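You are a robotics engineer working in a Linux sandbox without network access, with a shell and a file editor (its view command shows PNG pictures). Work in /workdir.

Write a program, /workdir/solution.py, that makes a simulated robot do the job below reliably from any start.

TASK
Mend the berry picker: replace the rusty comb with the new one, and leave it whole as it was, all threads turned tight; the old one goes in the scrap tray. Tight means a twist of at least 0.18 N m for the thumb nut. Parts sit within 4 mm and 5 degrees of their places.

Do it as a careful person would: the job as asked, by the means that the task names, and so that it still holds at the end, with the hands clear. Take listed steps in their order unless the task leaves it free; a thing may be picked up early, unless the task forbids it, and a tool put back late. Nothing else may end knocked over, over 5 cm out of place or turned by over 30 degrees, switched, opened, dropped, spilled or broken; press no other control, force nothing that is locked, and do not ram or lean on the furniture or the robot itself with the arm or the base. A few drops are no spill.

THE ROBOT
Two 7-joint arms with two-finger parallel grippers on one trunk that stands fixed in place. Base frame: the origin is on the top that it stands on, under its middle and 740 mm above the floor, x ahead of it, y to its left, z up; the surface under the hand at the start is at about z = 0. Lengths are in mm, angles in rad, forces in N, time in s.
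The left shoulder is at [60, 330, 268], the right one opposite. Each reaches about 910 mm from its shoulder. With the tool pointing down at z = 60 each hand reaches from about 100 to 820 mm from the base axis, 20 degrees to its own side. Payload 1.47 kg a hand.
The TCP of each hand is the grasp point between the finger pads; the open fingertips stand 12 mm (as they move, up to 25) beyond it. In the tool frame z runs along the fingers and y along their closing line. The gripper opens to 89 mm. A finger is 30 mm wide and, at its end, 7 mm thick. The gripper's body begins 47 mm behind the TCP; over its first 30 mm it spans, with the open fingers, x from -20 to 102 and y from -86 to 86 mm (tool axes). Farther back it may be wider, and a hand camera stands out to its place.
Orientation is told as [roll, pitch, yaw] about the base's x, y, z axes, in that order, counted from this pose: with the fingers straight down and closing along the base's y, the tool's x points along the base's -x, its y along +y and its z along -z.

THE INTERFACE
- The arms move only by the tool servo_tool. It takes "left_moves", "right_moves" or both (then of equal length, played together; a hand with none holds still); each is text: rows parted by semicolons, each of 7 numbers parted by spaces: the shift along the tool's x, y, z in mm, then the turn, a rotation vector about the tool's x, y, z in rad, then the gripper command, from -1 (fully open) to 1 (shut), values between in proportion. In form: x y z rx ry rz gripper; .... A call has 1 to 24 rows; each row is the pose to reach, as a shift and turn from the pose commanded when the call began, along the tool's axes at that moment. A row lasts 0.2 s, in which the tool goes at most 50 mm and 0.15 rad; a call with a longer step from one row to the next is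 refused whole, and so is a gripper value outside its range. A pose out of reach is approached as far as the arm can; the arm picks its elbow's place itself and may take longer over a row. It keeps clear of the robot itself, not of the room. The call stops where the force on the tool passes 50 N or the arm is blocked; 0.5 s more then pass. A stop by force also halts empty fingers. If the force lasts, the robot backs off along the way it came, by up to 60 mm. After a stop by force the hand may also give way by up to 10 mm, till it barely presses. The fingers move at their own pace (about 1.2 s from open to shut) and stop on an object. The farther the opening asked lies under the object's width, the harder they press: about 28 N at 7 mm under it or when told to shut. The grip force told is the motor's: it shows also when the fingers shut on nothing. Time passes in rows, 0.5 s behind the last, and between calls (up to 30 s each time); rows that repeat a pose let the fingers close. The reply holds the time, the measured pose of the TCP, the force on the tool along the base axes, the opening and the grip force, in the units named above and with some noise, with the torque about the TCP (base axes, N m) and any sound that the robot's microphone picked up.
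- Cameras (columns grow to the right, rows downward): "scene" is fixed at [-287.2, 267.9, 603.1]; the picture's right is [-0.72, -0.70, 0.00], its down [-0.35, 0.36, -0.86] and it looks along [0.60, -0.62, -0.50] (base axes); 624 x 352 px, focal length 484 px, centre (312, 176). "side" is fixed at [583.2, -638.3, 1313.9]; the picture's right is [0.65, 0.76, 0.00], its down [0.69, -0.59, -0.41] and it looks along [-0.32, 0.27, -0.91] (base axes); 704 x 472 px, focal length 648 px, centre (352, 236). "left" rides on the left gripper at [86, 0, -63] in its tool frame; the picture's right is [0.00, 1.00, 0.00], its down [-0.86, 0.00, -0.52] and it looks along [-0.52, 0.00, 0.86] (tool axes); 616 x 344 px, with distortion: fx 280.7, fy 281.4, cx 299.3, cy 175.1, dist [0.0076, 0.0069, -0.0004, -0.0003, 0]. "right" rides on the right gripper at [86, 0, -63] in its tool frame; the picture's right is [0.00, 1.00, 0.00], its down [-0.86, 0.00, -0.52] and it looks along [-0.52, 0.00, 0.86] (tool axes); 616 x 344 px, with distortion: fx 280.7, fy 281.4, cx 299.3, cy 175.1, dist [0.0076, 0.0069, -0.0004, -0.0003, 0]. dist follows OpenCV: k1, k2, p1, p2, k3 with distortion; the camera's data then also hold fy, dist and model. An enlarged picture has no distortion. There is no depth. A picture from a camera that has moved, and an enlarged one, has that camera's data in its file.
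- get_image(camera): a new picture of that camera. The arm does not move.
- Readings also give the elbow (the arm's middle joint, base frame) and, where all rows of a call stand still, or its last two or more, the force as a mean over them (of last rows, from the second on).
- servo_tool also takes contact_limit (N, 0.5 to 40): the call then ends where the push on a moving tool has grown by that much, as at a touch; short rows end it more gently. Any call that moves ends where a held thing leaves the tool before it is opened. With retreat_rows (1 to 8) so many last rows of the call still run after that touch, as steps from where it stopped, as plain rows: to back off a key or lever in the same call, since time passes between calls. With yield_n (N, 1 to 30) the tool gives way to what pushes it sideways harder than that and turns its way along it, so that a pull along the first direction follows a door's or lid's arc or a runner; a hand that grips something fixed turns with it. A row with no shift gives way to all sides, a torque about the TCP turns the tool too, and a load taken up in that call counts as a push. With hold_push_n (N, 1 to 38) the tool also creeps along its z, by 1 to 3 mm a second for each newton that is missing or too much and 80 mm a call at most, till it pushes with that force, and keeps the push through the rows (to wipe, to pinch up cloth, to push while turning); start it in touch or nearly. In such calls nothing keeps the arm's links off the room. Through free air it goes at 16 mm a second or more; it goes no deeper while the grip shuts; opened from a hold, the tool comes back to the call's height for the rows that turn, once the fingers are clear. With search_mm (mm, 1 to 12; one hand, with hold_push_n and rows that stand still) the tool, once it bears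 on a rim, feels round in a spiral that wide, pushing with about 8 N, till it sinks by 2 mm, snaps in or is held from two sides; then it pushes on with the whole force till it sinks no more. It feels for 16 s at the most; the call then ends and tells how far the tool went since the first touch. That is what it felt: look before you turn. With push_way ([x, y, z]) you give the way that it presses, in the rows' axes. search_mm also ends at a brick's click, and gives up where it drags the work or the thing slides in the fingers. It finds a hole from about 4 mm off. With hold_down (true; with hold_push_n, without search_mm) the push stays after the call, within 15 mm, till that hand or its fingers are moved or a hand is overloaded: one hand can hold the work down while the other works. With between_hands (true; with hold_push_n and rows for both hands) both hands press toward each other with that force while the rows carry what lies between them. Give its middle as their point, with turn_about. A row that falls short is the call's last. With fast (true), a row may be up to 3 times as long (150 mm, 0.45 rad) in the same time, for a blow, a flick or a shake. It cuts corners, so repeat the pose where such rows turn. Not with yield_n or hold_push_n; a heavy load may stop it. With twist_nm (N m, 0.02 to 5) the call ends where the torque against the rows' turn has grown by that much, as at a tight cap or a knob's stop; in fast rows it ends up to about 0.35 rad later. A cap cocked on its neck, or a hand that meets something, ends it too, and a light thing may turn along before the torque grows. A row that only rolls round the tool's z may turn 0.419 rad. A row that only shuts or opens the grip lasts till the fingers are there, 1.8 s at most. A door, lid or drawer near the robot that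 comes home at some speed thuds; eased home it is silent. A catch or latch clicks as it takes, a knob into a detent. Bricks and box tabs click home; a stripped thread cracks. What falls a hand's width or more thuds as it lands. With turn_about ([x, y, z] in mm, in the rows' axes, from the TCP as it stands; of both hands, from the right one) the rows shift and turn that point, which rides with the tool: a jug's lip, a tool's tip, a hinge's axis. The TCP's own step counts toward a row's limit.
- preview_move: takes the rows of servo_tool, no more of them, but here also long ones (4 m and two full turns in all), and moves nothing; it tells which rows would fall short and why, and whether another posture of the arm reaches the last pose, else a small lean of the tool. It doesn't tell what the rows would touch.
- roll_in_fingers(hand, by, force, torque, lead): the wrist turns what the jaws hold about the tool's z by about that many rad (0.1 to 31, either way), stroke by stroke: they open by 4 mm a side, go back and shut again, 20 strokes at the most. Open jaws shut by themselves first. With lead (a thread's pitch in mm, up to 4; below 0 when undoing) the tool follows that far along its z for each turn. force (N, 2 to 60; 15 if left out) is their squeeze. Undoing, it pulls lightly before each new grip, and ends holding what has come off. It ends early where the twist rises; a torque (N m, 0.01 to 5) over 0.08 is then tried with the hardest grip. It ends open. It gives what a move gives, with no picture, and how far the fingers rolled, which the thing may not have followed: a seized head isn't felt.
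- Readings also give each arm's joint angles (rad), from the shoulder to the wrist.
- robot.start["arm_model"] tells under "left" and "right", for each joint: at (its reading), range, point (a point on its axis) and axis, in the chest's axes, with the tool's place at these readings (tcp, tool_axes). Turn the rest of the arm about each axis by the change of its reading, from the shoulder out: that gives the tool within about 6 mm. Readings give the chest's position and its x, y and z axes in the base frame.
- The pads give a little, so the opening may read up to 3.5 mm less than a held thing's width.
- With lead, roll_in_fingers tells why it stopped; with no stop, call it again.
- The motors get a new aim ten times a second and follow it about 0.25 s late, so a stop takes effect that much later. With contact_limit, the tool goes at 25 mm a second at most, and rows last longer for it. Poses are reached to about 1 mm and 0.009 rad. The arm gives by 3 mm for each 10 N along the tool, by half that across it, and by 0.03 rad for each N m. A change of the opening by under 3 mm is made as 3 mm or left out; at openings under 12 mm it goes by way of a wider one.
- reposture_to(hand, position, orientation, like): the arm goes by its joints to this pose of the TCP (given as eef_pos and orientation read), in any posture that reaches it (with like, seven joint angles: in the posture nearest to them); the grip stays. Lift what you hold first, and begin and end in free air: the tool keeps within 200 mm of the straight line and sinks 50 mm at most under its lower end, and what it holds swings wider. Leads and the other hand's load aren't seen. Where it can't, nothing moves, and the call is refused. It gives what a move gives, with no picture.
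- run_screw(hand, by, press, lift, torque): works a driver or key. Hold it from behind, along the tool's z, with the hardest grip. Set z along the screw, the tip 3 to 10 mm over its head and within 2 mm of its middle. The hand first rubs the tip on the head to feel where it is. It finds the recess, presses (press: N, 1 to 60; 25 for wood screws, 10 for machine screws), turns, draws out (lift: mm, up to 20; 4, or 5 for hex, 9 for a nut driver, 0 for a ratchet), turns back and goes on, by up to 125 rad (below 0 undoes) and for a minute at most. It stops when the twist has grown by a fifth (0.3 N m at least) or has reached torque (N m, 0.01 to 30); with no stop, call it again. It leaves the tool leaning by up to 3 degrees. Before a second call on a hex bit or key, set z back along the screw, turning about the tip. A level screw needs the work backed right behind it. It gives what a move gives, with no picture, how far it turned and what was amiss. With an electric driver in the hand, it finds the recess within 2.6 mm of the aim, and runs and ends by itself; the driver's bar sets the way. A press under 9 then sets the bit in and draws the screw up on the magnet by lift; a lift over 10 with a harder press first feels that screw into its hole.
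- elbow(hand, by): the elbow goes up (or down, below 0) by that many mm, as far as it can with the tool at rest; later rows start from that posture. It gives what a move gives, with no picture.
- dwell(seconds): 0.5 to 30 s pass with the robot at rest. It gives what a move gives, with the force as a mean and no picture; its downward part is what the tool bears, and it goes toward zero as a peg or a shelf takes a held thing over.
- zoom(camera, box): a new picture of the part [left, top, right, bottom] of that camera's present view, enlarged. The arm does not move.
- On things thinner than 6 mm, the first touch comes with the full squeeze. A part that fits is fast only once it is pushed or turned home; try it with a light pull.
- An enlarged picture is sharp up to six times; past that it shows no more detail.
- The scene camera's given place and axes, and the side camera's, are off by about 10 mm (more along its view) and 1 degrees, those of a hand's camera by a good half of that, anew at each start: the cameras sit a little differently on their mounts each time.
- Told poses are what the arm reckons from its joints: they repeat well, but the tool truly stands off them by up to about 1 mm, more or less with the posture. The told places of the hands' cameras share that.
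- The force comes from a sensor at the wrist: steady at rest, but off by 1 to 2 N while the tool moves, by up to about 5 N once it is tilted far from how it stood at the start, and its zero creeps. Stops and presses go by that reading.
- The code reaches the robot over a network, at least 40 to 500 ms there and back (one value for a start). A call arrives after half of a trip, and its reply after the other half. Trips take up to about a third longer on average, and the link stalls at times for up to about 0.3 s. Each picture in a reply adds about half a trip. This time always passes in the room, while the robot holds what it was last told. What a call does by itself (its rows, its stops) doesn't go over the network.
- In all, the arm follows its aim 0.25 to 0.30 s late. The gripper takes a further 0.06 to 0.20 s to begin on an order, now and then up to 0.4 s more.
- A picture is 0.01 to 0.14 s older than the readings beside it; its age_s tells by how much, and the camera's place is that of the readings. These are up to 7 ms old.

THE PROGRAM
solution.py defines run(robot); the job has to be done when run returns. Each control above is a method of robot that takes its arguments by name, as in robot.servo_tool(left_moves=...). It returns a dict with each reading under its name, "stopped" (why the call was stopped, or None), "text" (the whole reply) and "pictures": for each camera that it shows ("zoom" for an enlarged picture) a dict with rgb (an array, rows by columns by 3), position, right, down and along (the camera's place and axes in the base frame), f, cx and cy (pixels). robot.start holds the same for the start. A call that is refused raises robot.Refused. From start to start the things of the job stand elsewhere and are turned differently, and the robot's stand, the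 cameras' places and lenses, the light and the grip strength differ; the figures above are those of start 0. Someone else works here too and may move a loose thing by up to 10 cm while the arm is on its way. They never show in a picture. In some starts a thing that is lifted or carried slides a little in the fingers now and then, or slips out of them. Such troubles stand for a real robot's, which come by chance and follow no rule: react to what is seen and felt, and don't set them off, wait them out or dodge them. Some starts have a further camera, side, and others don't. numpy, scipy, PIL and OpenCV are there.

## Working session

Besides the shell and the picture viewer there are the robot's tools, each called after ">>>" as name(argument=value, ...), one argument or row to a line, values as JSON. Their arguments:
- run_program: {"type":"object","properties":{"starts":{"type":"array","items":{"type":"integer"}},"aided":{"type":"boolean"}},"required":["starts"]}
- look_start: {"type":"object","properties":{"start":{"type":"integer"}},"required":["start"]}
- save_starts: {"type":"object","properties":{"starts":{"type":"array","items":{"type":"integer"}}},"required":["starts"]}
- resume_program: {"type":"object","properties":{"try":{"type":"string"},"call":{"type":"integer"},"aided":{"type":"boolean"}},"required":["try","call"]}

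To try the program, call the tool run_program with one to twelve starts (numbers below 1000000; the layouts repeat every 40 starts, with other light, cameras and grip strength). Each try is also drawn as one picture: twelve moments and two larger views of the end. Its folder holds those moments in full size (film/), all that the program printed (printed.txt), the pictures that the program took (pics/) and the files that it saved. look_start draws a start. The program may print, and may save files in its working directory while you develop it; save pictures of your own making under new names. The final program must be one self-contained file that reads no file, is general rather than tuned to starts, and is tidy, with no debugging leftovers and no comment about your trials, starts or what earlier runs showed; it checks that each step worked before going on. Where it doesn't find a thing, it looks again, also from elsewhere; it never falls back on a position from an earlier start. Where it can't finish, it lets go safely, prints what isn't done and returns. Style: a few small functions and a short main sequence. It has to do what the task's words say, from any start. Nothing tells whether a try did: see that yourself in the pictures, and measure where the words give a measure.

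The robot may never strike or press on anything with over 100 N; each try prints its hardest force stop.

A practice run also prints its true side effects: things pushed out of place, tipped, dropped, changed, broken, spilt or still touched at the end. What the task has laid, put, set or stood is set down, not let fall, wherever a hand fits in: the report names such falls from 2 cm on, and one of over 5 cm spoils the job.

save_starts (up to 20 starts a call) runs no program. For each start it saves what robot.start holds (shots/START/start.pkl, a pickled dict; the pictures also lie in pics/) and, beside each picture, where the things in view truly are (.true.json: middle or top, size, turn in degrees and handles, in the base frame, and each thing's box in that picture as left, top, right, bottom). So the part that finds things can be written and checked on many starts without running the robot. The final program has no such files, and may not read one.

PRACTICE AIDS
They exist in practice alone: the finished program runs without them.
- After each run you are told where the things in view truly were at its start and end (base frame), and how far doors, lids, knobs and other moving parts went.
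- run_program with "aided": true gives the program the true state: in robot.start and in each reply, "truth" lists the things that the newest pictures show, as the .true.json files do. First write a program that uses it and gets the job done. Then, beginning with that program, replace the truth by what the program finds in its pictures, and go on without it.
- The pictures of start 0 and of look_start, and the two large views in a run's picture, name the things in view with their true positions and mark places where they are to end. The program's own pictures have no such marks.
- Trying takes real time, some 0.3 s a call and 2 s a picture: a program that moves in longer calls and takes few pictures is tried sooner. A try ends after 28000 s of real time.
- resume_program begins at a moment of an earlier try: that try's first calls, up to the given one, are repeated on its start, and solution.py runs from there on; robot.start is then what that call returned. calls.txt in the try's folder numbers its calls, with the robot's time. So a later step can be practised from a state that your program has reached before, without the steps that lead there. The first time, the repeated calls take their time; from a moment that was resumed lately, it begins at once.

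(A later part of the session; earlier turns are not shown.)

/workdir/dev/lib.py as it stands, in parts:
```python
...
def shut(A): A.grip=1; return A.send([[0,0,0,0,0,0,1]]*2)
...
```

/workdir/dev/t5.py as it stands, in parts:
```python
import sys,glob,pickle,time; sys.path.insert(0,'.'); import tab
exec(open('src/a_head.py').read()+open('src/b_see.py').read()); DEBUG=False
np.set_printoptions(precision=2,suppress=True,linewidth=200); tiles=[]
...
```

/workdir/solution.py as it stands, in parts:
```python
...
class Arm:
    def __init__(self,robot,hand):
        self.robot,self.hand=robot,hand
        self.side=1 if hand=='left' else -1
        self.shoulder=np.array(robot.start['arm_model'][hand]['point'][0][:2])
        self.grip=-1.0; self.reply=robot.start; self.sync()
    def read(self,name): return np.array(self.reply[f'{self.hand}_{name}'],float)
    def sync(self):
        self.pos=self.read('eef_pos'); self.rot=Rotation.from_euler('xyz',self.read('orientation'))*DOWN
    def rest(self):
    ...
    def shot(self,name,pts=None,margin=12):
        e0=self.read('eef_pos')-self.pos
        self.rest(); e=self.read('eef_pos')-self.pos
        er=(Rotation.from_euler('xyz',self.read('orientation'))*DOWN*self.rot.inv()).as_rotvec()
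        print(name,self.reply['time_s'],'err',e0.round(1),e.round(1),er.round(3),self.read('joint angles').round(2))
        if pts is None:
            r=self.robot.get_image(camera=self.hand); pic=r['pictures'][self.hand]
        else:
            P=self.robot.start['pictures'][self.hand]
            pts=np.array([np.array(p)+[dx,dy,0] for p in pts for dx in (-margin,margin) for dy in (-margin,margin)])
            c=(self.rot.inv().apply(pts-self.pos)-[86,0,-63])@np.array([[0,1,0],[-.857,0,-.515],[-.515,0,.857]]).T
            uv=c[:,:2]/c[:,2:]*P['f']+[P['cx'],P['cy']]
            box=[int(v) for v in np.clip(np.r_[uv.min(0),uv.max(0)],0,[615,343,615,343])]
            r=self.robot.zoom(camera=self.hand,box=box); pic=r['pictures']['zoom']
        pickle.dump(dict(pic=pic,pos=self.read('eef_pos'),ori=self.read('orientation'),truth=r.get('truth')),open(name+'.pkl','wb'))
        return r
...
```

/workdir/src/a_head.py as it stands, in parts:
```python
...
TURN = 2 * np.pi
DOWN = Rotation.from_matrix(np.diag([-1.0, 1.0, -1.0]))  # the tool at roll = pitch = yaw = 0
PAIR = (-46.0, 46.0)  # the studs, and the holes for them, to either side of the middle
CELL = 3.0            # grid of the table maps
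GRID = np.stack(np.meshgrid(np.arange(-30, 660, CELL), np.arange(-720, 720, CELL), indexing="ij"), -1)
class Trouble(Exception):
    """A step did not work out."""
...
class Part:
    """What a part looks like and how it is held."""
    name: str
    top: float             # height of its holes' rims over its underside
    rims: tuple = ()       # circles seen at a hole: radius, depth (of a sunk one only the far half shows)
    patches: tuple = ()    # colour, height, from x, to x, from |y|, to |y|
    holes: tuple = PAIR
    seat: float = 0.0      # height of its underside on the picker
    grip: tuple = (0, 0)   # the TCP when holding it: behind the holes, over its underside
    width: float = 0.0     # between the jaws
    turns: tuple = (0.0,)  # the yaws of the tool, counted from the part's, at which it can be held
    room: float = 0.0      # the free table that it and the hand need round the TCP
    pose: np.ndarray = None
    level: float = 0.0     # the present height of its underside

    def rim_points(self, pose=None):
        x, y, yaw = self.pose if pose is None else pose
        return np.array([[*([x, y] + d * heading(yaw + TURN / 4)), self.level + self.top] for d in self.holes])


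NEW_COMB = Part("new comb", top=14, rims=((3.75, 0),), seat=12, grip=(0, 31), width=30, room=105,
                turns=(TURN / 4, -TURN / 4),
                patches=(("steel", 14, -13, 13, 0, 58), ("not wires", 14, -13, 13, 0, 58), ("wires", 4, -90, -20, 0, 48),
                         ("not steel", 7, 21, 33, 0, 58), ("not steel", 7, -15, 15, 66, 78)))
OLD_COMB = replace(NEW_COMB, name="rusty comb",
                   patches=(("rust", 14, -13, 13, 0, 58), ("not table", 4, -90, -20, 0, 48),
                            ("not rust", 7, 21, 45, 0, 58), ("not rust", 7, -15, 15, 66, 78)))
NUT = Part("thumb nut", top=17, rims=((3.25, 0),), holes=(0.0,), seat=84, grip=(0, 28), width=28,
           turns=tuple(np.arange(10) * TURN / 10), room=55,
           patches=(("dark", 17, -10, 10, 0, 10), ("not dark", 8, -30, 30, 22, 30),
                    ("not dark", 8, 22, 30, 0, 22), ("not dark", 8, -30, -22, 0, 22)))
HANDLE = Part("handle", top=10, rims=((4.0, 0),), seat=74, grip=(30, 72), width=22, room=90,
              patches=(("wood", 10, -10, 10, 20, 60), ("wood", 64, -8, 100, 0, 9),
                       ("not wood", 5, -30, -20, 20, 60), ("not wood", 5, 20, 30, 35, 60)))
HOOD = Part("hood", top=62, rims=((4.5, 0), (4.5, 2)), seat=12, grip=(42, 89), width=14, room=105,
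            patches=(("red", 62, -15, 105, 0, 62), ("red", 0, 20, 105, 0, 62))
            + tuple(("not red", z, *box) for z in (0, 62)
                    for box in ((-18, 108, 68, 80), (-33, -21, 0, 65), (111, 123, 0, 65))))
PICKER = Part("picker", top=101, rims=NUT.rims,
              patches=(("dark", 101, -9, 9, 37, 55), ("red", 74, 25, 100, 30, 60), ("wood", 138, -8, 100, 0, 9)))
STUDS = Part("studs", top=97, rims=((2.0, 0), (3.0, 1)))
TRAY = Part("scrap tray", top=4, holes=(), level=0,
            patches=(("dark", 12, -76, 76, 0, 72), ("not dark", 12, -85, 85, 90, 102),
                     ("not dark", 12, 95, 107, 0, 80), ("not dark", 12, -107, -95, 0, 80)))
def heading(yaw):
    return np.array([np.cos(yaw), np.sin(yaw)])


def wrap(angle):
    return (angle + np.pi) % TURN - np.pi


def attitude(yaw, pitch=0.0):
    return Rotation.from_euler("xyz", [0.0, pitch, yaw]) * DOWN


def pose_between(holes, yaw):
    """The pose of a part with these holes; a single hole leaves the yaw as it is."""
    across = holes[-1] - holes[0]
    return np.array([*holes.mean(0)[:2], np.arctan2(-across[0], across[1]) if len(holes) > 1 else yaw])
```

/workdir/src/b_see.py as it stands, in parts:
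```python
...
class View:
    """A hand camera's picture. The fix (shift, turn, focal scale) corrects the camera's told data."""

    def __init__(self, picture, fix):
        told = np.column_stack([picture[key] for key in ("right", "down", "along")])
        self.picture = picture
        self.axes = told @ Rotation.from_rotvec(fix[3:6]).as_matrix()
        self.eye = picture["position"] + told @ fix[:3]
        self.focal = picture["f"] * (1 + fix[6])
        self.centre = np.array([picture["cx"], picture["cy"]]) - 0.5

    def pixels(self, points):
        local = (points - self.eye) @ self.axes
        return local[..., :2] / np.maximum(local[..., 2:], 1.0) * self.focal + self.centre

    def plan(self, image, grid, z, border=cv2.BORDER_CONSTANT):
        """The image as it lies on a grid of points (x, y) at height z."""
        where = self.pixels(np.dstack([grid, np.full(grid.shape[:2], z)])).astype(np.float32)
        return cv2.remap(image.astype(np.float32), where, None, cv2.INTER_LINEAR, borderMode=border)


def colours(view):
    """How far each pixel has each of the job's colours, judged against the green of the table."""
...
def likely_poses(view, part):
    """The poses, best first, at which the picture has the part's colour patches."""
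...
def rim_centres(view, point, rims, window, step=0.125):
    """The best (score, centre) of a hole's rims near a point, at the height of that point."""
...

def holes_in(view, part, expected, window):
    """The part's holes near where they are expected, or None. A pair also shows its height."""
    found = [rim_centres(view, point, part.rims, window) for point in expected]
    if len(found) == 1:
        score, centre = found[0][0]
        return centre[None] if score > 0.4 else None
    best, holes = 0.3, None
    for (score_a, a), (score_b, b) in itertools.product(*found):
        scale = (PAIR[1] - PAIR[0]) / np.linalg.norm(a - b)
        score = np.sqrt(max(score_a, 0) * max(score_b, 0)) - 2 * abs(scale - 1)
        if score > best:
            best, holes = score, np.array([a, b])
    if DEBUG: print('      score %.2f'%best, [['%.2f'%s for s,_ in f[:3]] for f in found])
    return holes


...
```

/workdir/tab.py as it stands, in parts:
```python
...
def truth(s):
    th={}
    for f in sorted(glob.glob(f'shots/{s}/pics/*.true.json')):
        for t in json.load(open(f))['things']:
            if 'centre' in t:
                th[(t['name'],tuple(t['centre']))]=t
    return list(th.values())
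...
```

View /tmp/m.png

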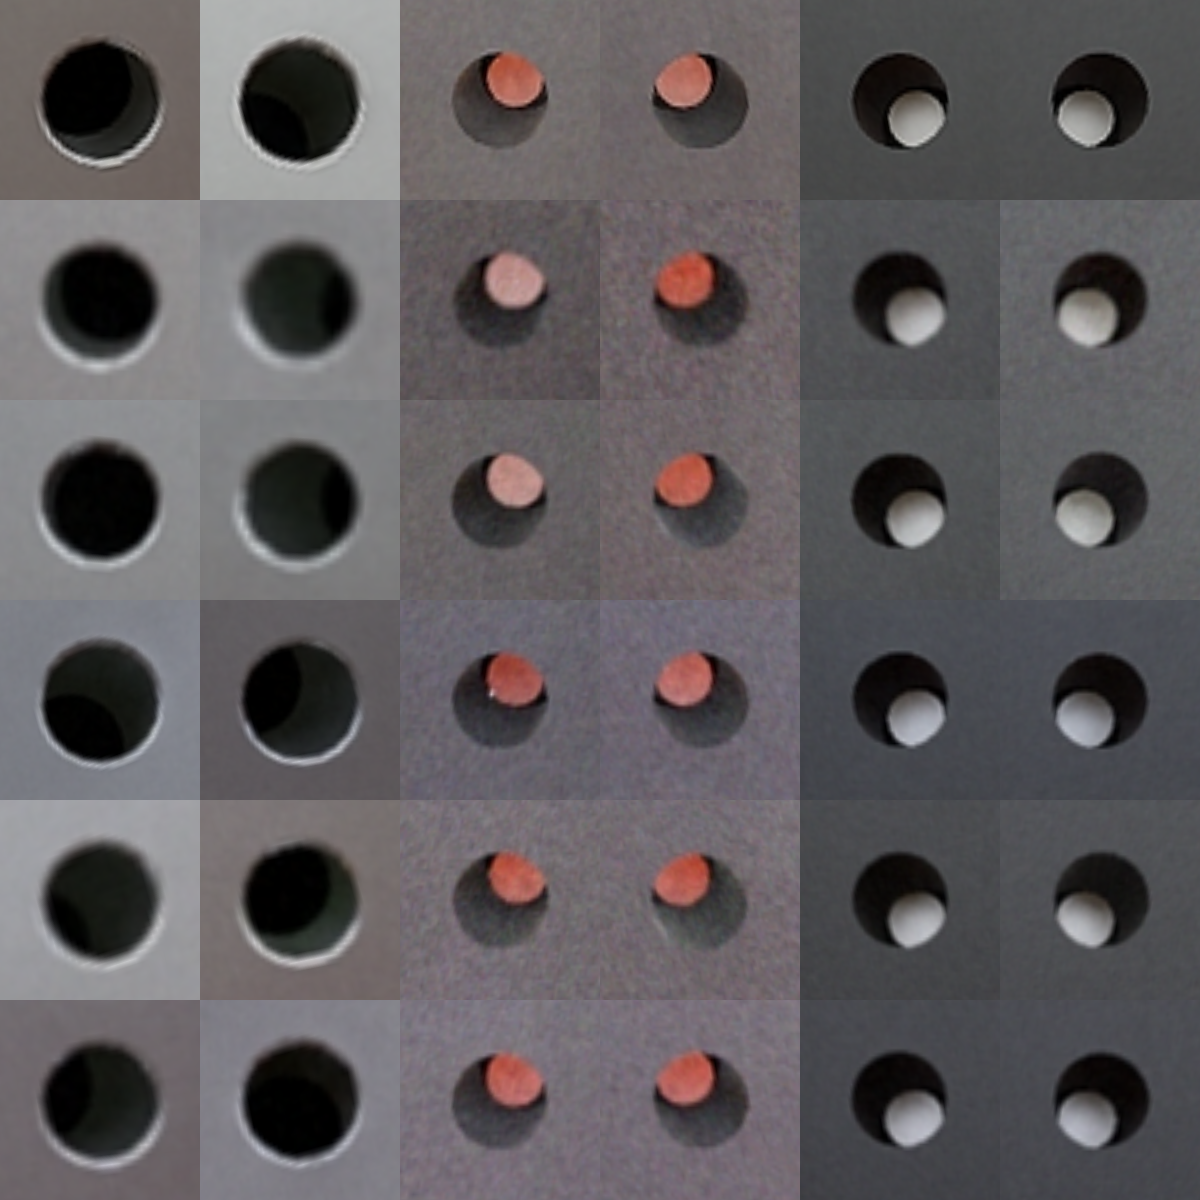

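```bash
cd /workdir && python3 - <<'E'
s=open('src/a_head.py').read()
s=s.replace('rims=((3.75, 0),)','rims=((4.05, 0),)').replace('rims=((3.25, 0),)','rims=((3.3, 0),)').replace('rims=((4.5, 0), (4.5, 2))','rims=((4.3, 0), (4.2, 2))')
s=s.replace('''CELL = 3.0 ''','''CLEAR = 190.0         # height of the TCP at which the fingers pass over everything on the table
STROKE = TURN / 5     # what a nut is turned by in one grip: two of its ten flats
LEAD = 1.0            # the studs' thread
CELL = 3.0 ''').replace('room=55,','room=105,')
open('src/a_head.py','w').write(s)
s=open('src/b_see.py').read()
s=s.replace('(shift, turn, focal scale) corrects the camera\'s told data','(shift, turn) corrects the camera\'s told place').replace('fix[3:6]','fix[3:]').replace('picture["f"] * (1 + fix[6])','picture["f"]')
s=s[:s.index('def holes_in')]+'''def holes_in(views, part, expected, window):
    """The part's holes, each from its own view and at the height expected, or None."""
    found = [rim_centres(view, point, part.rims, window) for view, point in zip(views, expected)]
    best, holes = 0.35, None
    for choice in itertools.product(*found):
        scores, centres = map(np.array, zip(*choice))
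        score = np.prod(np.maximum(scores, 0)) ** (1 / len(scores))
        if len(centres) == 2:
            score -= max(0, abs(np.linalg.norm(centres[1] - centres[0]) - SPAN) - 2) / 60
        if score > best:
            best, holes = score, centres
    log('  holes', part.name, '%.2f' % best, [[round(float(s), 2) for s, _ in f[:2]] for f in found], None if holes is None else (holes - expected)[:, :2].round(2).tolist(), None if holes is None else round(np.linalg.norm(holes[0] - holes[-1]), 2))  #D
    return holes


def camera_fix(sightings, guess):
    """The fix that makes all sightings (picture, pixel) of a pair of holes agree, and that pair."""
    def errors(x):
        fix, pair = x[:6], x[6:].reshape(2, 3)
        misses = []
        for sighting in sightings:
            for (picture, pixel), point in zip(sighting, pair):
                view = View(picture, fix)
                misses += list((view.pixels(point) - pixel) * np.linalg.norm(point - view.eye) / view.focal)
        return np.r_[np.array(misses) / 0.15, (np.linalg.norm(pair[1] - pair[0]) - SPAN) / 0.2,
                     (pair - guess)[:, 2] / 0.5, fix[:3] / 6, fix[3:] / 0.012]

    fit = least_squares(errors, np.r_[np.zeros(6), guess.ravel()], x_scale="jac")
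    fit = least_squares(errors, fit.x, x_scale="jac", loss="soft_l1", f_scale=2)
    log('  fix', len(sightings), fit.x[:3].round(2), (fit.x[3:6] * 1000).round(1), 'worst', (abs(fit.fun[:4 * len(sightings)]).max() * .15).round(2), fit.x[6:].round(2))  #D
    return fit.x[:6], fit.x[6:].reshape(2, 3)
'''
open('src/b_see.py','w').write(s)
s=open('src/a_head.py').read()
s=s.replace('''PAIR = (-46.0, 46.0)  # the studs, and the holes for them, to either side of the middle
''','''SPAN = 92.0           # from stud to stud
''').replace('holes: tuple = PAIR','holes: tuple = (-SPAN / 2, SPAN / 2)')
open('src/a_head.py','w').write(s)
E
cat > src/c_arm.py <<'E'


# ---------------------------------------------------------------- moving

class Arm:
    """One arm with its hand and camera; pos and rot are the pose that it was last told."""

    def __init__(self, robot, hand):
        self.robot, self.hand, self.side = robot, hand, 1 if hand == "left" else -1
        self.shoulder = np.array(robot.start["arm_model"][hand]["point"][0][:2])
        self.reply, self.grip, self.fix, self.held = robot.start, -1.0, np.zeros(6), None
        self.pos, self.rot = self.measured()
        self.first = (self.pos, self.rot, robot.start["pictures"][hand])

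    def read(self, name):
        return np.array(self.reply[f"{self.hand}_{name}"], float)

    def measured(self):
        return self.read("eef_pos"), Rotation.from_euler("xyz", self.read("orientation")) * DOWN

    @property
    def yaw(self):
        return (self.rot * DOWN).as_euler("xyz")[2]

    def rest(self):
        self.reply = self.robot.dwell(seconds=0.5)

    def take_stock(self):
        """Comes to rest and counts on from the measured pose."""
        self.rest()
        self.pos, self.rot = self.measured()

    def polar(self, pos, yaw):
        """Reach, bearing and height from the shoulder, and the wrist's turn, whose stop is at 0."""
        dx, dy = pos[:2] - self.shoulder
        return np.array([np.hypot(dx, dy), np.arctan2(dy, dx), pos[2], (yaw - np.arctan2(dy, dx)) % TURN])

    def path(self, pos, yaw, pitch, step):
        """Poses that lead round the shoulder to the goal and keep the wrist off its stop."""
        start = np.r_[self.polar(self.pos, self.yaw), (self.rot * DOWN).as_euler("xyz")[1]]
        goal = np.r_[self.polar(np.array(pos), yaw), pitch]
        reach, bearing, rise, wrist, tilt = goal - start
        length = np.linalg.norm([reach, bearing * max(start[0], goal[0]), rise])
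        count = int(max(length / step, np.hypot(bearing + wrist, tilt) / 0.13)) + 1
        return [(np.r_[self.shoulder + r * heading(b), z], attitude(b + w, t))
                for r, b, z, w, t in np.linspace(start, goal, count + 1)[1:]]

    def moves(self, poses, grips=None):
        back = self.rot.inv()
        rows = [[*back.apply(pos - self.pos), *(back * rot).as_rotvec(), grip]
                for (pos, rot), grip in zip(poses, grips or itertools.repeat(self.grip))]
        return {self.hand + "_moves": "; ".join(" ".join(f"{value:.4f}" for value in row) for row in rows)}

    def run(self, poses, grips=None, **options):
        """Goes through the poses; tells whether it got to the last one."""
        for i in range(0, len(poses), 24):
            self.reply = self.robot.servo_tool(**self.moves(poses[i:i + 24], grips), **options)
            self.pos, self.rot = poses[i:i + 24][-1]
            pos, rot = self.measured()
            if self.reply["stopped"] or np.linalg.norm(pos - self.pos) > 4 or (rot * self.rot.inv()).magnitude() > 0.05:
                log('  stop', self.hand, brief(self))  #D
                self.take_stock()
                return False
        return True

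    def go(self, pos, yaw, pitch=0.0):
        if not self.run(self.path(pos, yaw, pitch, 30 if self.held else 45)):
            raise Trouble(f"the {self.hand} hand did not get to {np.round(pos)}")

    def go_exactly(self, pos, yaw):
        for _ in range(3):
            self.go(pos, yaw)
            self.take_stock()
            log('  exact', (self.pos - pos).round(2), (self.rot * attitude(yaw).inv()).as_rotvec().round(3))  #D
            if np.linalg.norm((self.pos - pos)[:2]) < 0.25 and (self.rot * attitude(yaw).inv()).magnitude() < 0.004:
                return

    def line(self, pos, step):
        count = int(np.linalg.norm(pos - self.pos) / step) + 1
        return [(point, self.rot) for point in np.linspace(self.pos, pos, count + 1)[1:]]

    def to_height(self, z):
        if not self.run(self.line(np.r_[self.pos[:2], z], 30)):
            raise Trouble(f"the {self.hand} hand did not get to a height of {z:.0f}")

    def feel_to(self, z, step, force=3.0):
        """Moves up or down until something resists; tells whether the way was free."""
        free = self.run(self.line(np.r_[self.pos[:2], z], step), contact_limit=force)
        log('  feel', round(z, 1), free, brief(self))  #D
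        return free

    def jaws(self, opening):
        self.grip = max(-1.0, 1 - opening / 44.4)
        self.run([(self.pos, self.rot)] * 2)

    def reaches(self, pos, yaw):
        """Whether the hand can get to this pose from above."""
        if not 0.25 < self.polar(pos, yaw)[3] < TURN - 0.25:
            return False
        poses = self.path([*pos[:2], CLEAR], yaw, 0.0, 45)[::-4][::-1] + [(pos, attitude(yaw))]
        return "fall short" not in self.robot.preview_move(**self.moves(poses))["text"]

    def swing(self, pos, yaw, joints):
        self.reply = self.robot.reposture_to(hand=self.hand, position=pos, orientation=[0, 0, yaw], like=joints)
        self.pos, self.rot = self.measured()

    def park(self):
        """Swings out to the side, with the bulge of the shoulder turned away from the table."""
        self.to_height(420)
        self.run(self.line(np.array([350, 600 * self.side, 420]), 45))
        self.swing([315, 837 * self.side, 420], -1.07 * self.side, [1.55, -0.35, -2.6, 1.3, 0, 1.5, 1.0])

    def get_ready(self):
        """Takes a posture with the elbow up and the wrist in the middle of its range."""
        self.to_height(420)
        self.swing([350, 200 * self.side, 400], np.pi, [0.4, -0.5, 0, 2.0, 0, 1.5, 0.4])

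    def look_out(self, x, y):
        """A wide view of the table from high up."""
        self.to_height(max(self.pos[2], 300))
        self.go([x, y, 380], np.pi, 0.3)
        return View(self.robot.get_image(camera=self.hand)["pictures"][self.hand], self.fix)

    def look_at(self, points, window):
        """An enlarged view of each point."""
        self.rest()
        (pos, rot), (first_pos, first_rot, first_picture) = self.measured(), self.first
        views = []
        for point in points:
            corners = point + (window + 6) * np.array([[1, 1, 0], [1, -1, 0], [-1, 1, 0], [-1, -1, 0]])
            pixels = View(first_picture, self.fix).pixels((first_rot * rot.inv()).apply(corners - pos) + first_pos)
            size = np.array(first_picture["rgb"].shape[1::-1])
            box = np.r_[np.clip(pixels.min(0), 0, size - 20), np.clip(pixels.max(0), 20, size)]
            views.append(View(self.robot.zoom(camera=self.hand, box=[int(v) for v in box])["pictures"]["zoom"], self.fix))
            keep(views[-1], point)  #D
        return views
E
cat > src/d_job.py <<'E'


# ---------------------------------------------------------------- finding

def lookouts(arm, part):
    """Wide views of the table, beginning near where the part was last seen."""
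    near = -150 * arm.side if part.pose is None else part.pose[1]
    for x in (330, 280):
        for y in sorted(arm.side * np.arange(-150, 601, 150), key=lambda y: abs(y - near)):
            yield arm.look_out(x, y)


def guesses(arm, part):
    """Where the part may be: where it was last seen, then wherever a wide view shows its like."""
    if part.pose is not None:
        yield part.pose
    for view in lookouts(arm, part):
        log('  lookout', part.name, [(round(float(s), 2), p.round(2).tolist()) for s, p in likely_poses(view, part)[:4]])  #D
        yield from (pose for score, pose in likely_poses(view, part)[:4] if score > part.likeness)


def sight(arm, part, window):
    """Measures the part's pose by its holes, from where the hand is; tells whether it saw them."""
    expected = part.rim_points()
    holes = holes_in(arm.look_at(expected, window), part, expected, window)
    if holes is not None:
        part.pose = pose_between(holes, part.pose[2])
    return holes is not None


def calibrate(arm, mark):
    """Looks at a pair of holes or studs from all sides, which shows how the camera truly sits."""
    pair, shots = mark.rim_points(), []
    for turn, z, back in ((2, 250, 0), (2, 180, 30), (1, 215, -20), (1, 280, -10), (0, 260, 60), (0, 175, 20)):
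        yaw = mark.pose[2] + arm.side * turn * TURN / 4
        arm.go([*(mark.pose[:2] + back * heading(yaw)), z], yaw)
        shots.append([view.picture for view in arm.look_at(pair, 20)])
    for window in (20, 4):
        sightings = []
        for views in ([View(picture, arm.fix) for picture in shot] for shot in shots):
            holes = holes_in(views, mark, pair, window)
            if holes is not None:
                sightings.append([(view.picture, view.pixels(hole)) for view, hole in zip(views, holes)])
        if len(sightings) < 3:
            return False
        arm.fix, pair = camera_fix(sightings, np.c_[pair[:, :2], [mark.top] * 2])
    mark.pose = pose_between(pair, 0)
    return len(sightings) >= 5


def sight_studs(arm, yaw):
    """Measures the studs anew, as the sole has play in its frame."""
    for back, z, window in ((20, CLEAR, 5), (0, CLEAR + 30, 8), (50, CLEAR, 12)):
        arm.go([*(STUDS.pose[:2] + back * heading(yaw)), z], yaw)
        if sight(arm, STUDS, window):
            return
    raise Trouble("the studs are not to be seen")


class Table:
    """A map of the free table."""

    def __init__(self, views):
        free = np.max([view.plan(colours(view)["table"], GRID, 0) for view in views], 0) > 0.5
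        free = ndimage.binary_opening(ndimage.median_filter(free, 3), iterations=3)
        self.room = ndimage.distance_transform_edt(free) * CELL
        self.taken = []

    def room_at(self, point):
        i, j = np.clip((point - GRID[0, 0]) / CELL, 0, np.array(GRID.shape[:2]) - 1).astype(int)
        return self.room[i, j]

    def reserve(self, arm, part):
        """A pose for the part on free table, in easy reach and near the picker."""
        reach = np.linalg.norm(GRID - arm.shoulder, axis=2)
        spare = np.min([self.room - part.room, reach - 260, 640 - reach]
                       + [np.linalg.norm(GRID - spot, axis=2) - radius - part.radius for spot, radius in self.taken], 0)
        best = np.unravel_index(np.argmax(20 * np.minimum(spare, 5) - np.linalg.norm(GRID - STUDS.pose[:2], axis=2)), reach.shape)
        if spare[best] < -10:
            raise Trouble(f"there is no room for the {part.name}")
        self.taken.append((GRID[best], part.radius))
        yaw = STUDS.pose[2] + arm.polar(np.r_[GRID[best], 0], 0)[1] - arm.polar(STUDS.pose, 0)[1]
        log('  spot', part.name, GRID[best], round(yaw, 2), spare[best].round())  #D
        return np.r_[GRID[best] - part.middle * heading(yaw), yaw]


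# ---------------------------------------------------------------- handling

def grip_point(part, pose, level):
    return np.r_[pose[:2] + part.grip[0] * heading(pose[2]), level + part.grip[1]]


def way_to_hold(arm, table, part):
    """The turn and skew of the best grip in reach. Jaws that come askew turn the part as they shut."""
    pos = grip_point(part, part.pose, part.level)

    def cost(way):
        yaw = part.pose[2] + sum(way)
        return 300 * abs(way[1]) - min(table.room_at(pos[:2] - 125 * heading(yaw)), 40) + 5 * abs(arm.polar(pos, yaw)[3] - np.pi)

    for turn, skew in sorted(itertools.product(part.turns, (0, 0.25, -0.25, 0.5, -0.5, 0.75, -0.75)), key=cost):
        if arm.reaches(pos, part.pose[2] + turn + skew):
            log('  way', part.name, round(turn, 2), skew)  #D
            return turn, skew
    return None


def hover(arm, table, part):
    """Finds a loose part and comes down over it, looking twice; gives the way to hold it."""
    for part.pose in guesses(arm, part):
        way = way_to_hold(arm, table, part)
        if way is None:
            continue
        arm.jaws(part.width + 20 + 55 * abs(way[1]))
        for z, window in ((CLEAR, 14), (part.level + part.grip[1] + 45, 5)):
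            arm.go([*grip_point(part, part.pose, 0)[:2], max(z, min(arm.pos[2], CLEAR))], part.pose[2] + sum(way))
            arm.to_height(z)
            if not sight(arm, part, window):
                arm.to_height(CLEAR)
                break
        else:
            return way
    raise Trouble(f"the {part.name} is not to be found within reach")


def grasp(arm, part, turn, skew=0.0):
    """Comes down round the part and shuts the jaws on it."""
    pos, yaw = grip_point(part, part.pose, part.level), part.pose[2] + turn + skew
    arm.jaws(part.width + (8 if part.level == NUT.seat else 16) + 65 * abs(skew))
    arm.go([*pos[:2], arm.pos[2]], yaw)
    arm.go_exactly(pos + [0, 0, 30], yaw)
    if not arm.feel_to(pos[2], 3) and arm.pos[2] > pos[2] + 2:
        raise Trouble(f"something is in the way at the {part.name}")
    arm.jaws(0)
    log('  grasp', part.name, brief(arm))  #D
    if abs(arm.read("width") - part.width + 0.5) > 2.5:
        raise Trouble(f"the jaws did not shut squarely on the {part.name}")
    arm.held, part.turn = part, turn


def in_hand(arm, part):
    """The part's pose as it now sits in the fingers, and the height of its underside."""
    arm.take_stock()
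    yaw = arm.yaw - part.turn
    held = replace(part, pose=np.r_[arm.pos[:2] - part.grip[0] * heading(yaw), yaw], level=arm.pos[2] - part.grip[1])
    expected = held.rim_points()
    views = arm.look_at(expected, 6)
    holes = holes_in(views, held, expected, 6)
    if holes is None or arm.read("width") < part.width - 4:
        raise Trouble(f"the {part.name} has slipped")
    if len(holes) == 2:
        holes = views[0].eye + (holes - views[0].eye) * SPAN / np.linalg.norm(holes[1] - holes[0])
    log('  in hand', part.name, arm.rot.inv().apply(holes - expected).round(2).tolist(), brief(arm))  #D
    return pose_between(holes, yaw), holes[:, 2].mean() - part.top


def carry(arm, pose, level):
    """Brings the held part over a pose, with its underside at that level."""
    part = arm.held
    arm.go(grip_point(part, pose, level), pose[2] + part.turn)
    if arm.read("width") < part.width - 4:
        raise Trouble(f"the {part.name} has slipped")


def lower(arm, level):
    """Lowers the held part until it bears; tells whether that is at this level."""
    z = level + arm.held.grip[1]
    if arm.feel_to(z + 6, 5, 4):
        arm.feel_to(z - 3, 1.2)
    return arm.pos[2] < z + 4


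def release(arm, pose, level):
    part, arm.held = arm.held, None
    part.pose, part.level = pose, level
    arm.jaws(part.width + 9)
    arm.to_height(CLEAR)


def set_down(arm, pose, level=0.0):
    carry(arm, pose, arm.held.travel)
    arm.to_height(level + arm.held.grip[1] + 30)
    if not lower(arm, level):
        raise Trouble(f"something is in the way of the {arm.held.name}")
    release(arm, pose, level)


def pick_up(arm, table, part):
    grasp(arm, part, *hover(arm, table, part))
    arm.to_height(part.travel + part.grip[1])


def lift_off(arm, table, part):
    """Takes a part off the studs."""
    part.pose, part.level = STUDS.pose, part.seat
    turn, _ = way_to_hold(arm, table, part)
    sight_studs(arm, STUDS.pose[2] + turn)
    part.pose = STUDS.pose
    grasp(arm, part, turn)
    in_hand(arm, part)  #D
    arm.to_height(arm.pos[2] + 4)
    if not arm.feel_to(STUDS.top + 2 + part.grip[1] - part.hollow, 5, 5):
        raise Trouble(f"the {part.name} sticks on the studs")
    arm.to_height(part.travel + part.grip[1])
    in_hand(arm, part)  #D


def thread_on(arm, part, target):
    """Lowers the held part's holes over the studs; tells whether they went in."""
    carry(arm, target, part.travel)
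    carry(arm, target, STUDS.top + 4 - part.hollow)
    pose, level = in_hand(arm, part)
    turn = wrap(target[2] - pose[2]) if len(part.holes) == 2 else 0.0
    pos = np.r_[target[:2], STUDS.top + 2 - part.hollow] + Rotation.from_euler("z", turn).apply(arm.pos - np.r_[pose[:2], level])
    arm.go_exactly(pos, arm.yaw + turn)
    return arm.feel_to(pos[2] - 7.5, 1.0, 2.5)


def mount(arm, table, part):
    """Fetches a part and puts it on the studs."""
    sight_studs(arm, STUDS.pose[2] + (arm.side * TURN / 4 if part.turns[0] else 0))
    pick_up(arm, table, part)
    over = np.r_[STUDS.pose[:2] + 45 * heading(STUDS.pose[2]), arm.pos[2]]
    if part.turns[0]:
        arm.go(over, arm.polar(arm.pos, arm.yaw)[3] + arm.polar(over, 0)[1])
        arm.go(over, STUDS.pose[2] + part.turn)
    if not (thread_on(arm, part, STUDS.pose) and lower(arm, part.seat)):
        raise Trouble(f"the {part.name} did not go onto the studs")
    release(arm, STUDS.pose, part.seat)


def find_tray(arm):
    for view in lookouts(arm, TRAY):
        log('  lookout tray', [(round(float(s), 2), p.round(2).tolist()) for s, p in likely_poses(view, TRAY)[:2]])  #D
        for score, pose in likely_poses(view, TRAY)[:1]:
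            if score > TRAY.likeness:
                TRAY.pose = pose
                return
    raise Trouble("the scrap tray is not to be found")


def lay_in_tray(arm):
    comb = arm.held
    for yaw in sorted(TRAY.pose[2] + np.arange(4) * TURN / 4, key=lambda yaw: abs(wrap(yaw + comb.turn - arm.yaw))):
        pose = np.r_[TRAY.pose[:2] + 36 * heading(yaw), yaw]
        if arm.reaches(grip_point(comb, pose, TRAY.top), yaw + comb.turn):
            return set_down(arm, pose, TRAY.top)
    raise Trouble("the scrap tray is out of reach")


# ---------------------------------------------------------------- the nuts

def nut_yaw(arm):
    """The yaw at which the fingers pass beside the handle and the wrist has most room."""
    return min((STUDS.pose[2] + turn for turn in (TURN / 4, -TURN / 4)),
               key=lambda yaw: abs(arm.polar(STUDS.pose, yaw)[3] - np.pi))


def take_hold(arm, nut, way):
    """Takes a nut on its stud, with the wrist at the start of a stroke that way (1 is up)."""
    arm.go([*nut.pose[:2], CLEAR], nut_yaw(arm))
    if not sight(arm, nut, 6):
        raise Trouble("the nut is not on its stud")
    grasp(arm, nut, nut_yaw(arm) - way * STROKE / 2 - nut.pose[2])


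def spin(arm, way, **options):
    """Three strokes that turn the nut up (1) or down (-1); tells whether nothing stopped them."""
    pos, rot, poses = arm.pos, arm.rot, []
    for _ in range(3):
        end = np.r_[pos[:2], max(pos[2] + way * LEAD * STROKE / TURN, NUT.seat + NUT.grip[1] - 0.5)]
        turned = [Rotation.from_euler("z", way * (STROKE - 0.002) * k / 3) * rot for k in range(4)]
        poses += list(zip(np.linspace(pos, end, 4), turned)) + [(end, r) for r in turned[::-1]]
        pos = end
    arm.grip = 1 - (NUT.width + 8) / 44.4
    free = arm.run(poses, ([1.0] * 4 + [arm.grip] * 4) * 3, **options)
    log('  spin', free, brief(arm))  #D
    return free


def comes_free(arm):
    """Pulls lightly at the nut; the hand stays up if it came along."""
    arm.jaws(0)
    arm.rest()
    z, before = arm.pos[2], arm.read("force")[2]
    arm.to_height(z + 2.5)
    arm.rest()
    log('  pull', before, brief(arm))  #D
    if before - arm.read("force")[2] < 2.5 and arm.feel_to(z + 12, 2):
        return True
    arm.to_height(z)
    return False


def unscrew(arm, nut):
    take_hold(arm, nut, 1)
    for count in range(16):
        if not spin(arm, 1):
            break
        if count >= 10 and comes_free(arm):
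            arm.to_height(CLEAR)
            in_hand(arm, nut)  #D
            return
    raise Trouble("the nut does not come off")


def start_nut(arm, table, nut, index):
    """Fetches a nut and sets it on a stud, where it rests on the first turn of the thread."""
    sight_studs(arm, nut_yaw(arm))
    target = np.r_[STUDS.rim_points()[index, :2], nut_yaw(arm)]
    pick_up(arm, table, nut)
    nut.turn = 0.0
    if not thread_on(arm, nut, target):
        arm.run([(arm.pos, arm.rot)] * 2, hold_push_n=8, search_mm=4)
        log('  search', brief(arm))  #D
        arm.take_stock()
    if arm.pos[2] > STUDS.top + nut.grip[1] - 4.5:
        raise Trouble("the nut did not go onto its stud")
    release(arm, np.r_[arm.pos[:2], target[2]], nut.seat + 6)


def tighten(arm, nut):
    take_hold(arm, nut, -1)
    arm.held = None
    if all(spin(arm, -1, twist_nm=0.12) for _ in range(15)):
        raise Trouble("the nut does not come down on the handle")
    nut.level = nut.seat
    for _ in range(2):
        arm.jaws(nut.width + 8)
        arm.go(grip_point(nut, nut.pose, nut.seat), nut_yaw(arm) + 0.4)
        arm.reply = arm.robot.roll_in_fingers(hand=arm.hand, by=0.8, force=30, torque=0.4, lead=LEAD)
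        log('  roll', brief(arm))  #D
        arm.take_stock()
    arm.to_height(CLEAR)


# ---------------------------------------------------------------- the job

def hand_over(working, waiting):
    if waiting is not working:
        working.park()
        waiting.get_ready()


def run(robot):
    arm, other = sorted((Arm(robot, "left"), Arm(robot, "right")), key=lambda a: abs(a.pos[1]))
    hand_over(other, arm)
    step('survey')  #D
    for PICKER.pose in guesses(arm, PICKER):
        if calibrate(arm, PICKER):
            break
    STUDS.pose = PICKER.pose
    views = [arm.look_out(330, arm.side * y) for y in (-150, 50, 250)]
    table = Table(views)
    NEW_COMB.pose = likely_poses(views[0], NEW_COMB)[0][1]
    TRAY.pose = likely_poses(views[0], TRAY)[0][1]
    nuts = [replace(NUT, pose=np.r_[point[:2], 0], level=NUT.seat) for point in STUDS.rim_points()]
    spots = [table.reserve(arm, part) for part in (HOOD, HANDLE, *nuts)]
    for nut, spot in zip(nuts, spots[2:]):
        step('nut off')  #D
        unscrew(arm, nut)
        set_down(arm, spot)
    for part, spot in ((HANDLE, spots[1]), (HOOD, spots[0])):
        step(part.name + ' off')  #D
        lift_off(arm, table, part)
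        set_down(arm, spot)
    step('scrap')  #D
    scrapper = min((arm, other), key=lambda a: np.linalg.norm(TRAY.pose[:2] - a.shoulder))
    hand_over(arm, scrapper)
    if scrapper is not arm:
        calibrate(scrapper, STUDS)
    find_tray(scrapper)
    lift_off(scrapper, table, OLD_COMB)
    lay_in_tray(scrapper)
    hand_over(scrapper, arm)
    for part in (NEW_COMB, HOOD, HANDLE):
        step(part.name + ' on')  #D
        mount(arm, table, part)
    for index, nut in enumerate(nuts):
        step('nut on')  #D
        start_nut(arm, table, nut, index)
        tighten(arm, nut)
    arm.look_out(330, 0)
E
python3 - <<'E'
s=open('/workdir/src/a_head.py').read()
s=s.replace('''    room: float = 0.0      # the free table that it and the hand need round the TCP
''','''    hollow: float = 0.0    # how far over its underside the studs first meet it
    travel: float = 108.0  # height of its underside while it is carried
    middle: float = 0.0    # how far behind the holes its middle lies
    radius: float = 0.0    # what it takes up round its middle
    room: float = 105.0    # the free table that it and the hand need there
    likeness: float = 0.8  # the least match of its patches that is worth a closer look
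    turn: float = 0.0      # the one of its turns at which it was last taken
''')
s=s.replace('width=30, room=105,','width=30, middle=-42, radius=88,').replace('room=105,\n           patches=(("dark", 17','travel=162, radius=28,\n           patches=(("dark", 17')
s=s.replace('width=22, room=90,','width=22, middle=47, radius=88, room=92,').replace('width=14, room=105,','width=14, hollow=60, middle=45, radius=95, room=100,')
s=s.replace('holes=(), level=0,','holes=(), likeness=0.9,')
open('/workdir/src/a_head.py','w').write(s)
E
cat > src/z_debug.py <<'E'


# ---- debugging aids (not in the final program)
import pickle as _pickle
np.set_printoptions(suppress=True, linewidth=220)
_LOG = open('log.txt', 'w'); _S = {'n': 0, 'calls': 0, 't': 0, 'truth': None}
def log(*a):
    print('%4d %6.1f' % (_S['calls'], _S['t']), *a, file=_LOG, flush=True)
def step(name):
    log('==', name)
def brief(arm):
    r, h = arm.reply, arm.hand
    ex = [l for l in r['text'].split('\n') if not l.startswith(('left_', 'right_', 'chest', 'time_s')) and 'joints allow' not in l]
    return f"{r[h+'_eef_pos']} {r[h+'_orientation']} F{r[h+'_force']} T{r[h+'_ft_torque']} w{r[h+'_width']} g{r[h+'_finger_force']} " + ' | '.join(ex)
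def keep(view, point):
    _S['n'] += 1
    _pickle.dump(dict(pic=view.picture, eye=view.eye, axes=view.axes, point=point, call=_S['calls']), open('z%04d.pkl' % _S['calls'], 'wb'))
class _Spy:
    def __init__(self, robot): self.robot, self.start, self.Refused = robot, robot.start, robot.Refused
    def __getattr__(self, name):
        def call(**kw):
            _S['calls'] += 1
            r = getattr(self.robot, name)(**kw)
            _S['t'] = r.get('time_s', _S['t'])
            if r.get('truth'):
                T = {}
                for t in r['truth']:
                    if 'centre' in t and not t['name'].startswith(('berry', 'picker leaf')):
                        k = (t['name'], tuple(t['centre']), t['yaw'], t['tilt'])
                        if k not in _S.setdefault('seen', set()): _S['seen'].add(k); log('     TRUE', *k)
            if 'sound' in r.get('text', '') or 'thud' in r.get('text', ''): log('     SOUND', [l for l in r['text'].split('\n') if 'sound' in l or 'thud' in l])
            return r
        return call
_run = run
def run(robot):
    import traceback
    try:
        _run(_Spy(robot))
    except Exception:
        log(traceback.format_exc()); print(traceback.format_exc()[-400:])
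    log('== end')
E
cat > build.sh <<'E'
#!/bin/bash
# ./build.sh dev|final
cd /workdir
if [ "$1" = final ]; then cat src/a_head.py src/b_see.py src/c_arm.py src/d_job.py | grep -v '#D$' > solution.py
else cat src/a_head.py src/b_see.py src/c_arm.py src/d_job.py src/z_debug.py $2 > solution.py; fi
python3 -m py_compile solution.py && wc -l solution.py
E
chmod +x build.sh; ./build.sh dev
cat > dev/t6.py <<'E'
import sys,glob,pickle,time,os; sys.path.insert(0,'.'); import tab
exec(''.join(open(f'src/{n}.py').read() for n in ('a_head','b_see','c_arm','d_job'))); log=print
np.set_printoptions(precision=2,suppress=True,linewidth=200); tiles=[]
class R: pass
for d in sorted(glob.glob('runs/017_*')):
    s=int(d[14:]); T={t['name']:t for t in tab.truth(s)}; r=R(); r.start=pickle.load(open(f'shots/{s}/start.pkl','rb'))
    STUDS.pose=np.array([T['picker sole']['centre'][0]-45,T['picker sole']['centre'][1],0]); arm=Arm(r,'left' if STUDS.pose[1]<0 else 'right')
    t=Table([View(pickle.load(open(f'{d}/survey{k}.pkl','rb'))['pic'],np.zeros(6)) for k in range(3)]); print(s)
    for p in (HOOD,HANDLE,NUT,NUT): t.reserve(arm,p)
    im=np.dstack([np.clip(t.room*2,0,255)*(t.room>0)+30*(t.room>0)]*3).clip(0,255).astype(np.uint8).copy()
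    for c,rad in t.taken: i,j=((c-GRID[0,0])/CELL).astype(int); cv2.circle(im,(int(j),int(i)),int(rad/CELL),(0,255,255),1)
    tiles.append(im[::-1,::-1])
cv2.imwrite('/tmp/m.png',np.vstack([np.hstack(tiles[i:i+3]) for i in range(0,len(tiles),3)]))
E
python3 dev/t6.py | cut -c1-60 | paste - - - - - | cut -c1-200
```

```text
776 solution.py
13	  spot hood [123.  87.] 0.12 5.0	  spot handle [-24. 204.] 0.43 5.0	  spot thumb nut [ 420. -174.] -0.89 5.0	  spot thumb nut [ 408. -234.] -1.03 5.0
14	  spot hood [174.  90.] 0.19 5.0	  spot handle [ -30. -189.] -0.42 5.0	  spot thumb nut [303.  96.] 0.55 6.0	  spot thumb nut [366.  96.] 0.67 5.0
17	  spot hood [171.  81.] 0.17 5.0	  spot handle [ -30. -156.] -0.43 7.0	  spot thumb nut [300.  84.] 0.52 6.0	  spot thumb nut [360.  66.] 0.6 7.0
21	  spot hood [285.  57.] -0.26 5.0	  spot handle [-15. 189.] 0.41 6.0	  spot thumb nut [159. -81.] -0.11 6.0	  spot thumb nut [111. -84.] 0.06 -9.0
22	  spot hood [288.  69.] -0.25 5.0	  spot handle [-18. 201.] 0.42 6.0	  spot thumb nut [ 402. -204.] -0.95 6.0	  spot thumb nut [ 390. -264.] -1.1 5.0
27	  spot hood [171.  87.] 0.18 5.0	  spot handle [387.   0.] 0.53 6.0	  spot thumb nut [300.  93.] 0.54 6.0	  spot thumb nut [282. 153.] 0.65 6.0
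33	  spot hood [171.  66.] 0.15 5.0	  spot handle [357.  33.] 0.53 6.0	  spot thumb nut [282. 132.] 0.59 6.0	  spot thumb nut [339. 156.] 0.76 6.0
34	  spot hood [171.  84.] 0.17 5.0	  spot handle [ -30. -195.] -0.42 5.0	  spot thumb nut [300.  87.] 0.53 6.0	  spot thumb nut [357.  63.] 0.59 6.0
35	  spot hood [ 15. 171.] 0.36 6.0	  spot handle [321.  81.] -0.3 -4.0	  spot thumb nut [ 438. -282.] -1.18 5.0	  spot thumb nut [ 399. -333.] -1.31 5.0
6	  spot hood [ 21. 150.] 0.35 6.0	  spot handle [228.  57.] -0.14 6.0	  spot thumb nut [423. -99.] -0.73 5.0	  spot thumb nut [ 411. -162.] -0.86 5.0
8	  spot hood [180.  93.] 0.22 5.0	  spot handle [ -30. -168.] -0.43 5.0	  spot thumb nut [309.  99.] 0.57 6.0	  spot thumb nut [366.  75.] 0.63 6.0
9	  spot hood [276.  66.] -0.23 5.0	  spot handle [-18. 195.] 0.42 6.0	  spot thumb nut [390.  15.] -0.49 1.0	  spot thumb nut [393.  84.] -0.41 -5.0
```

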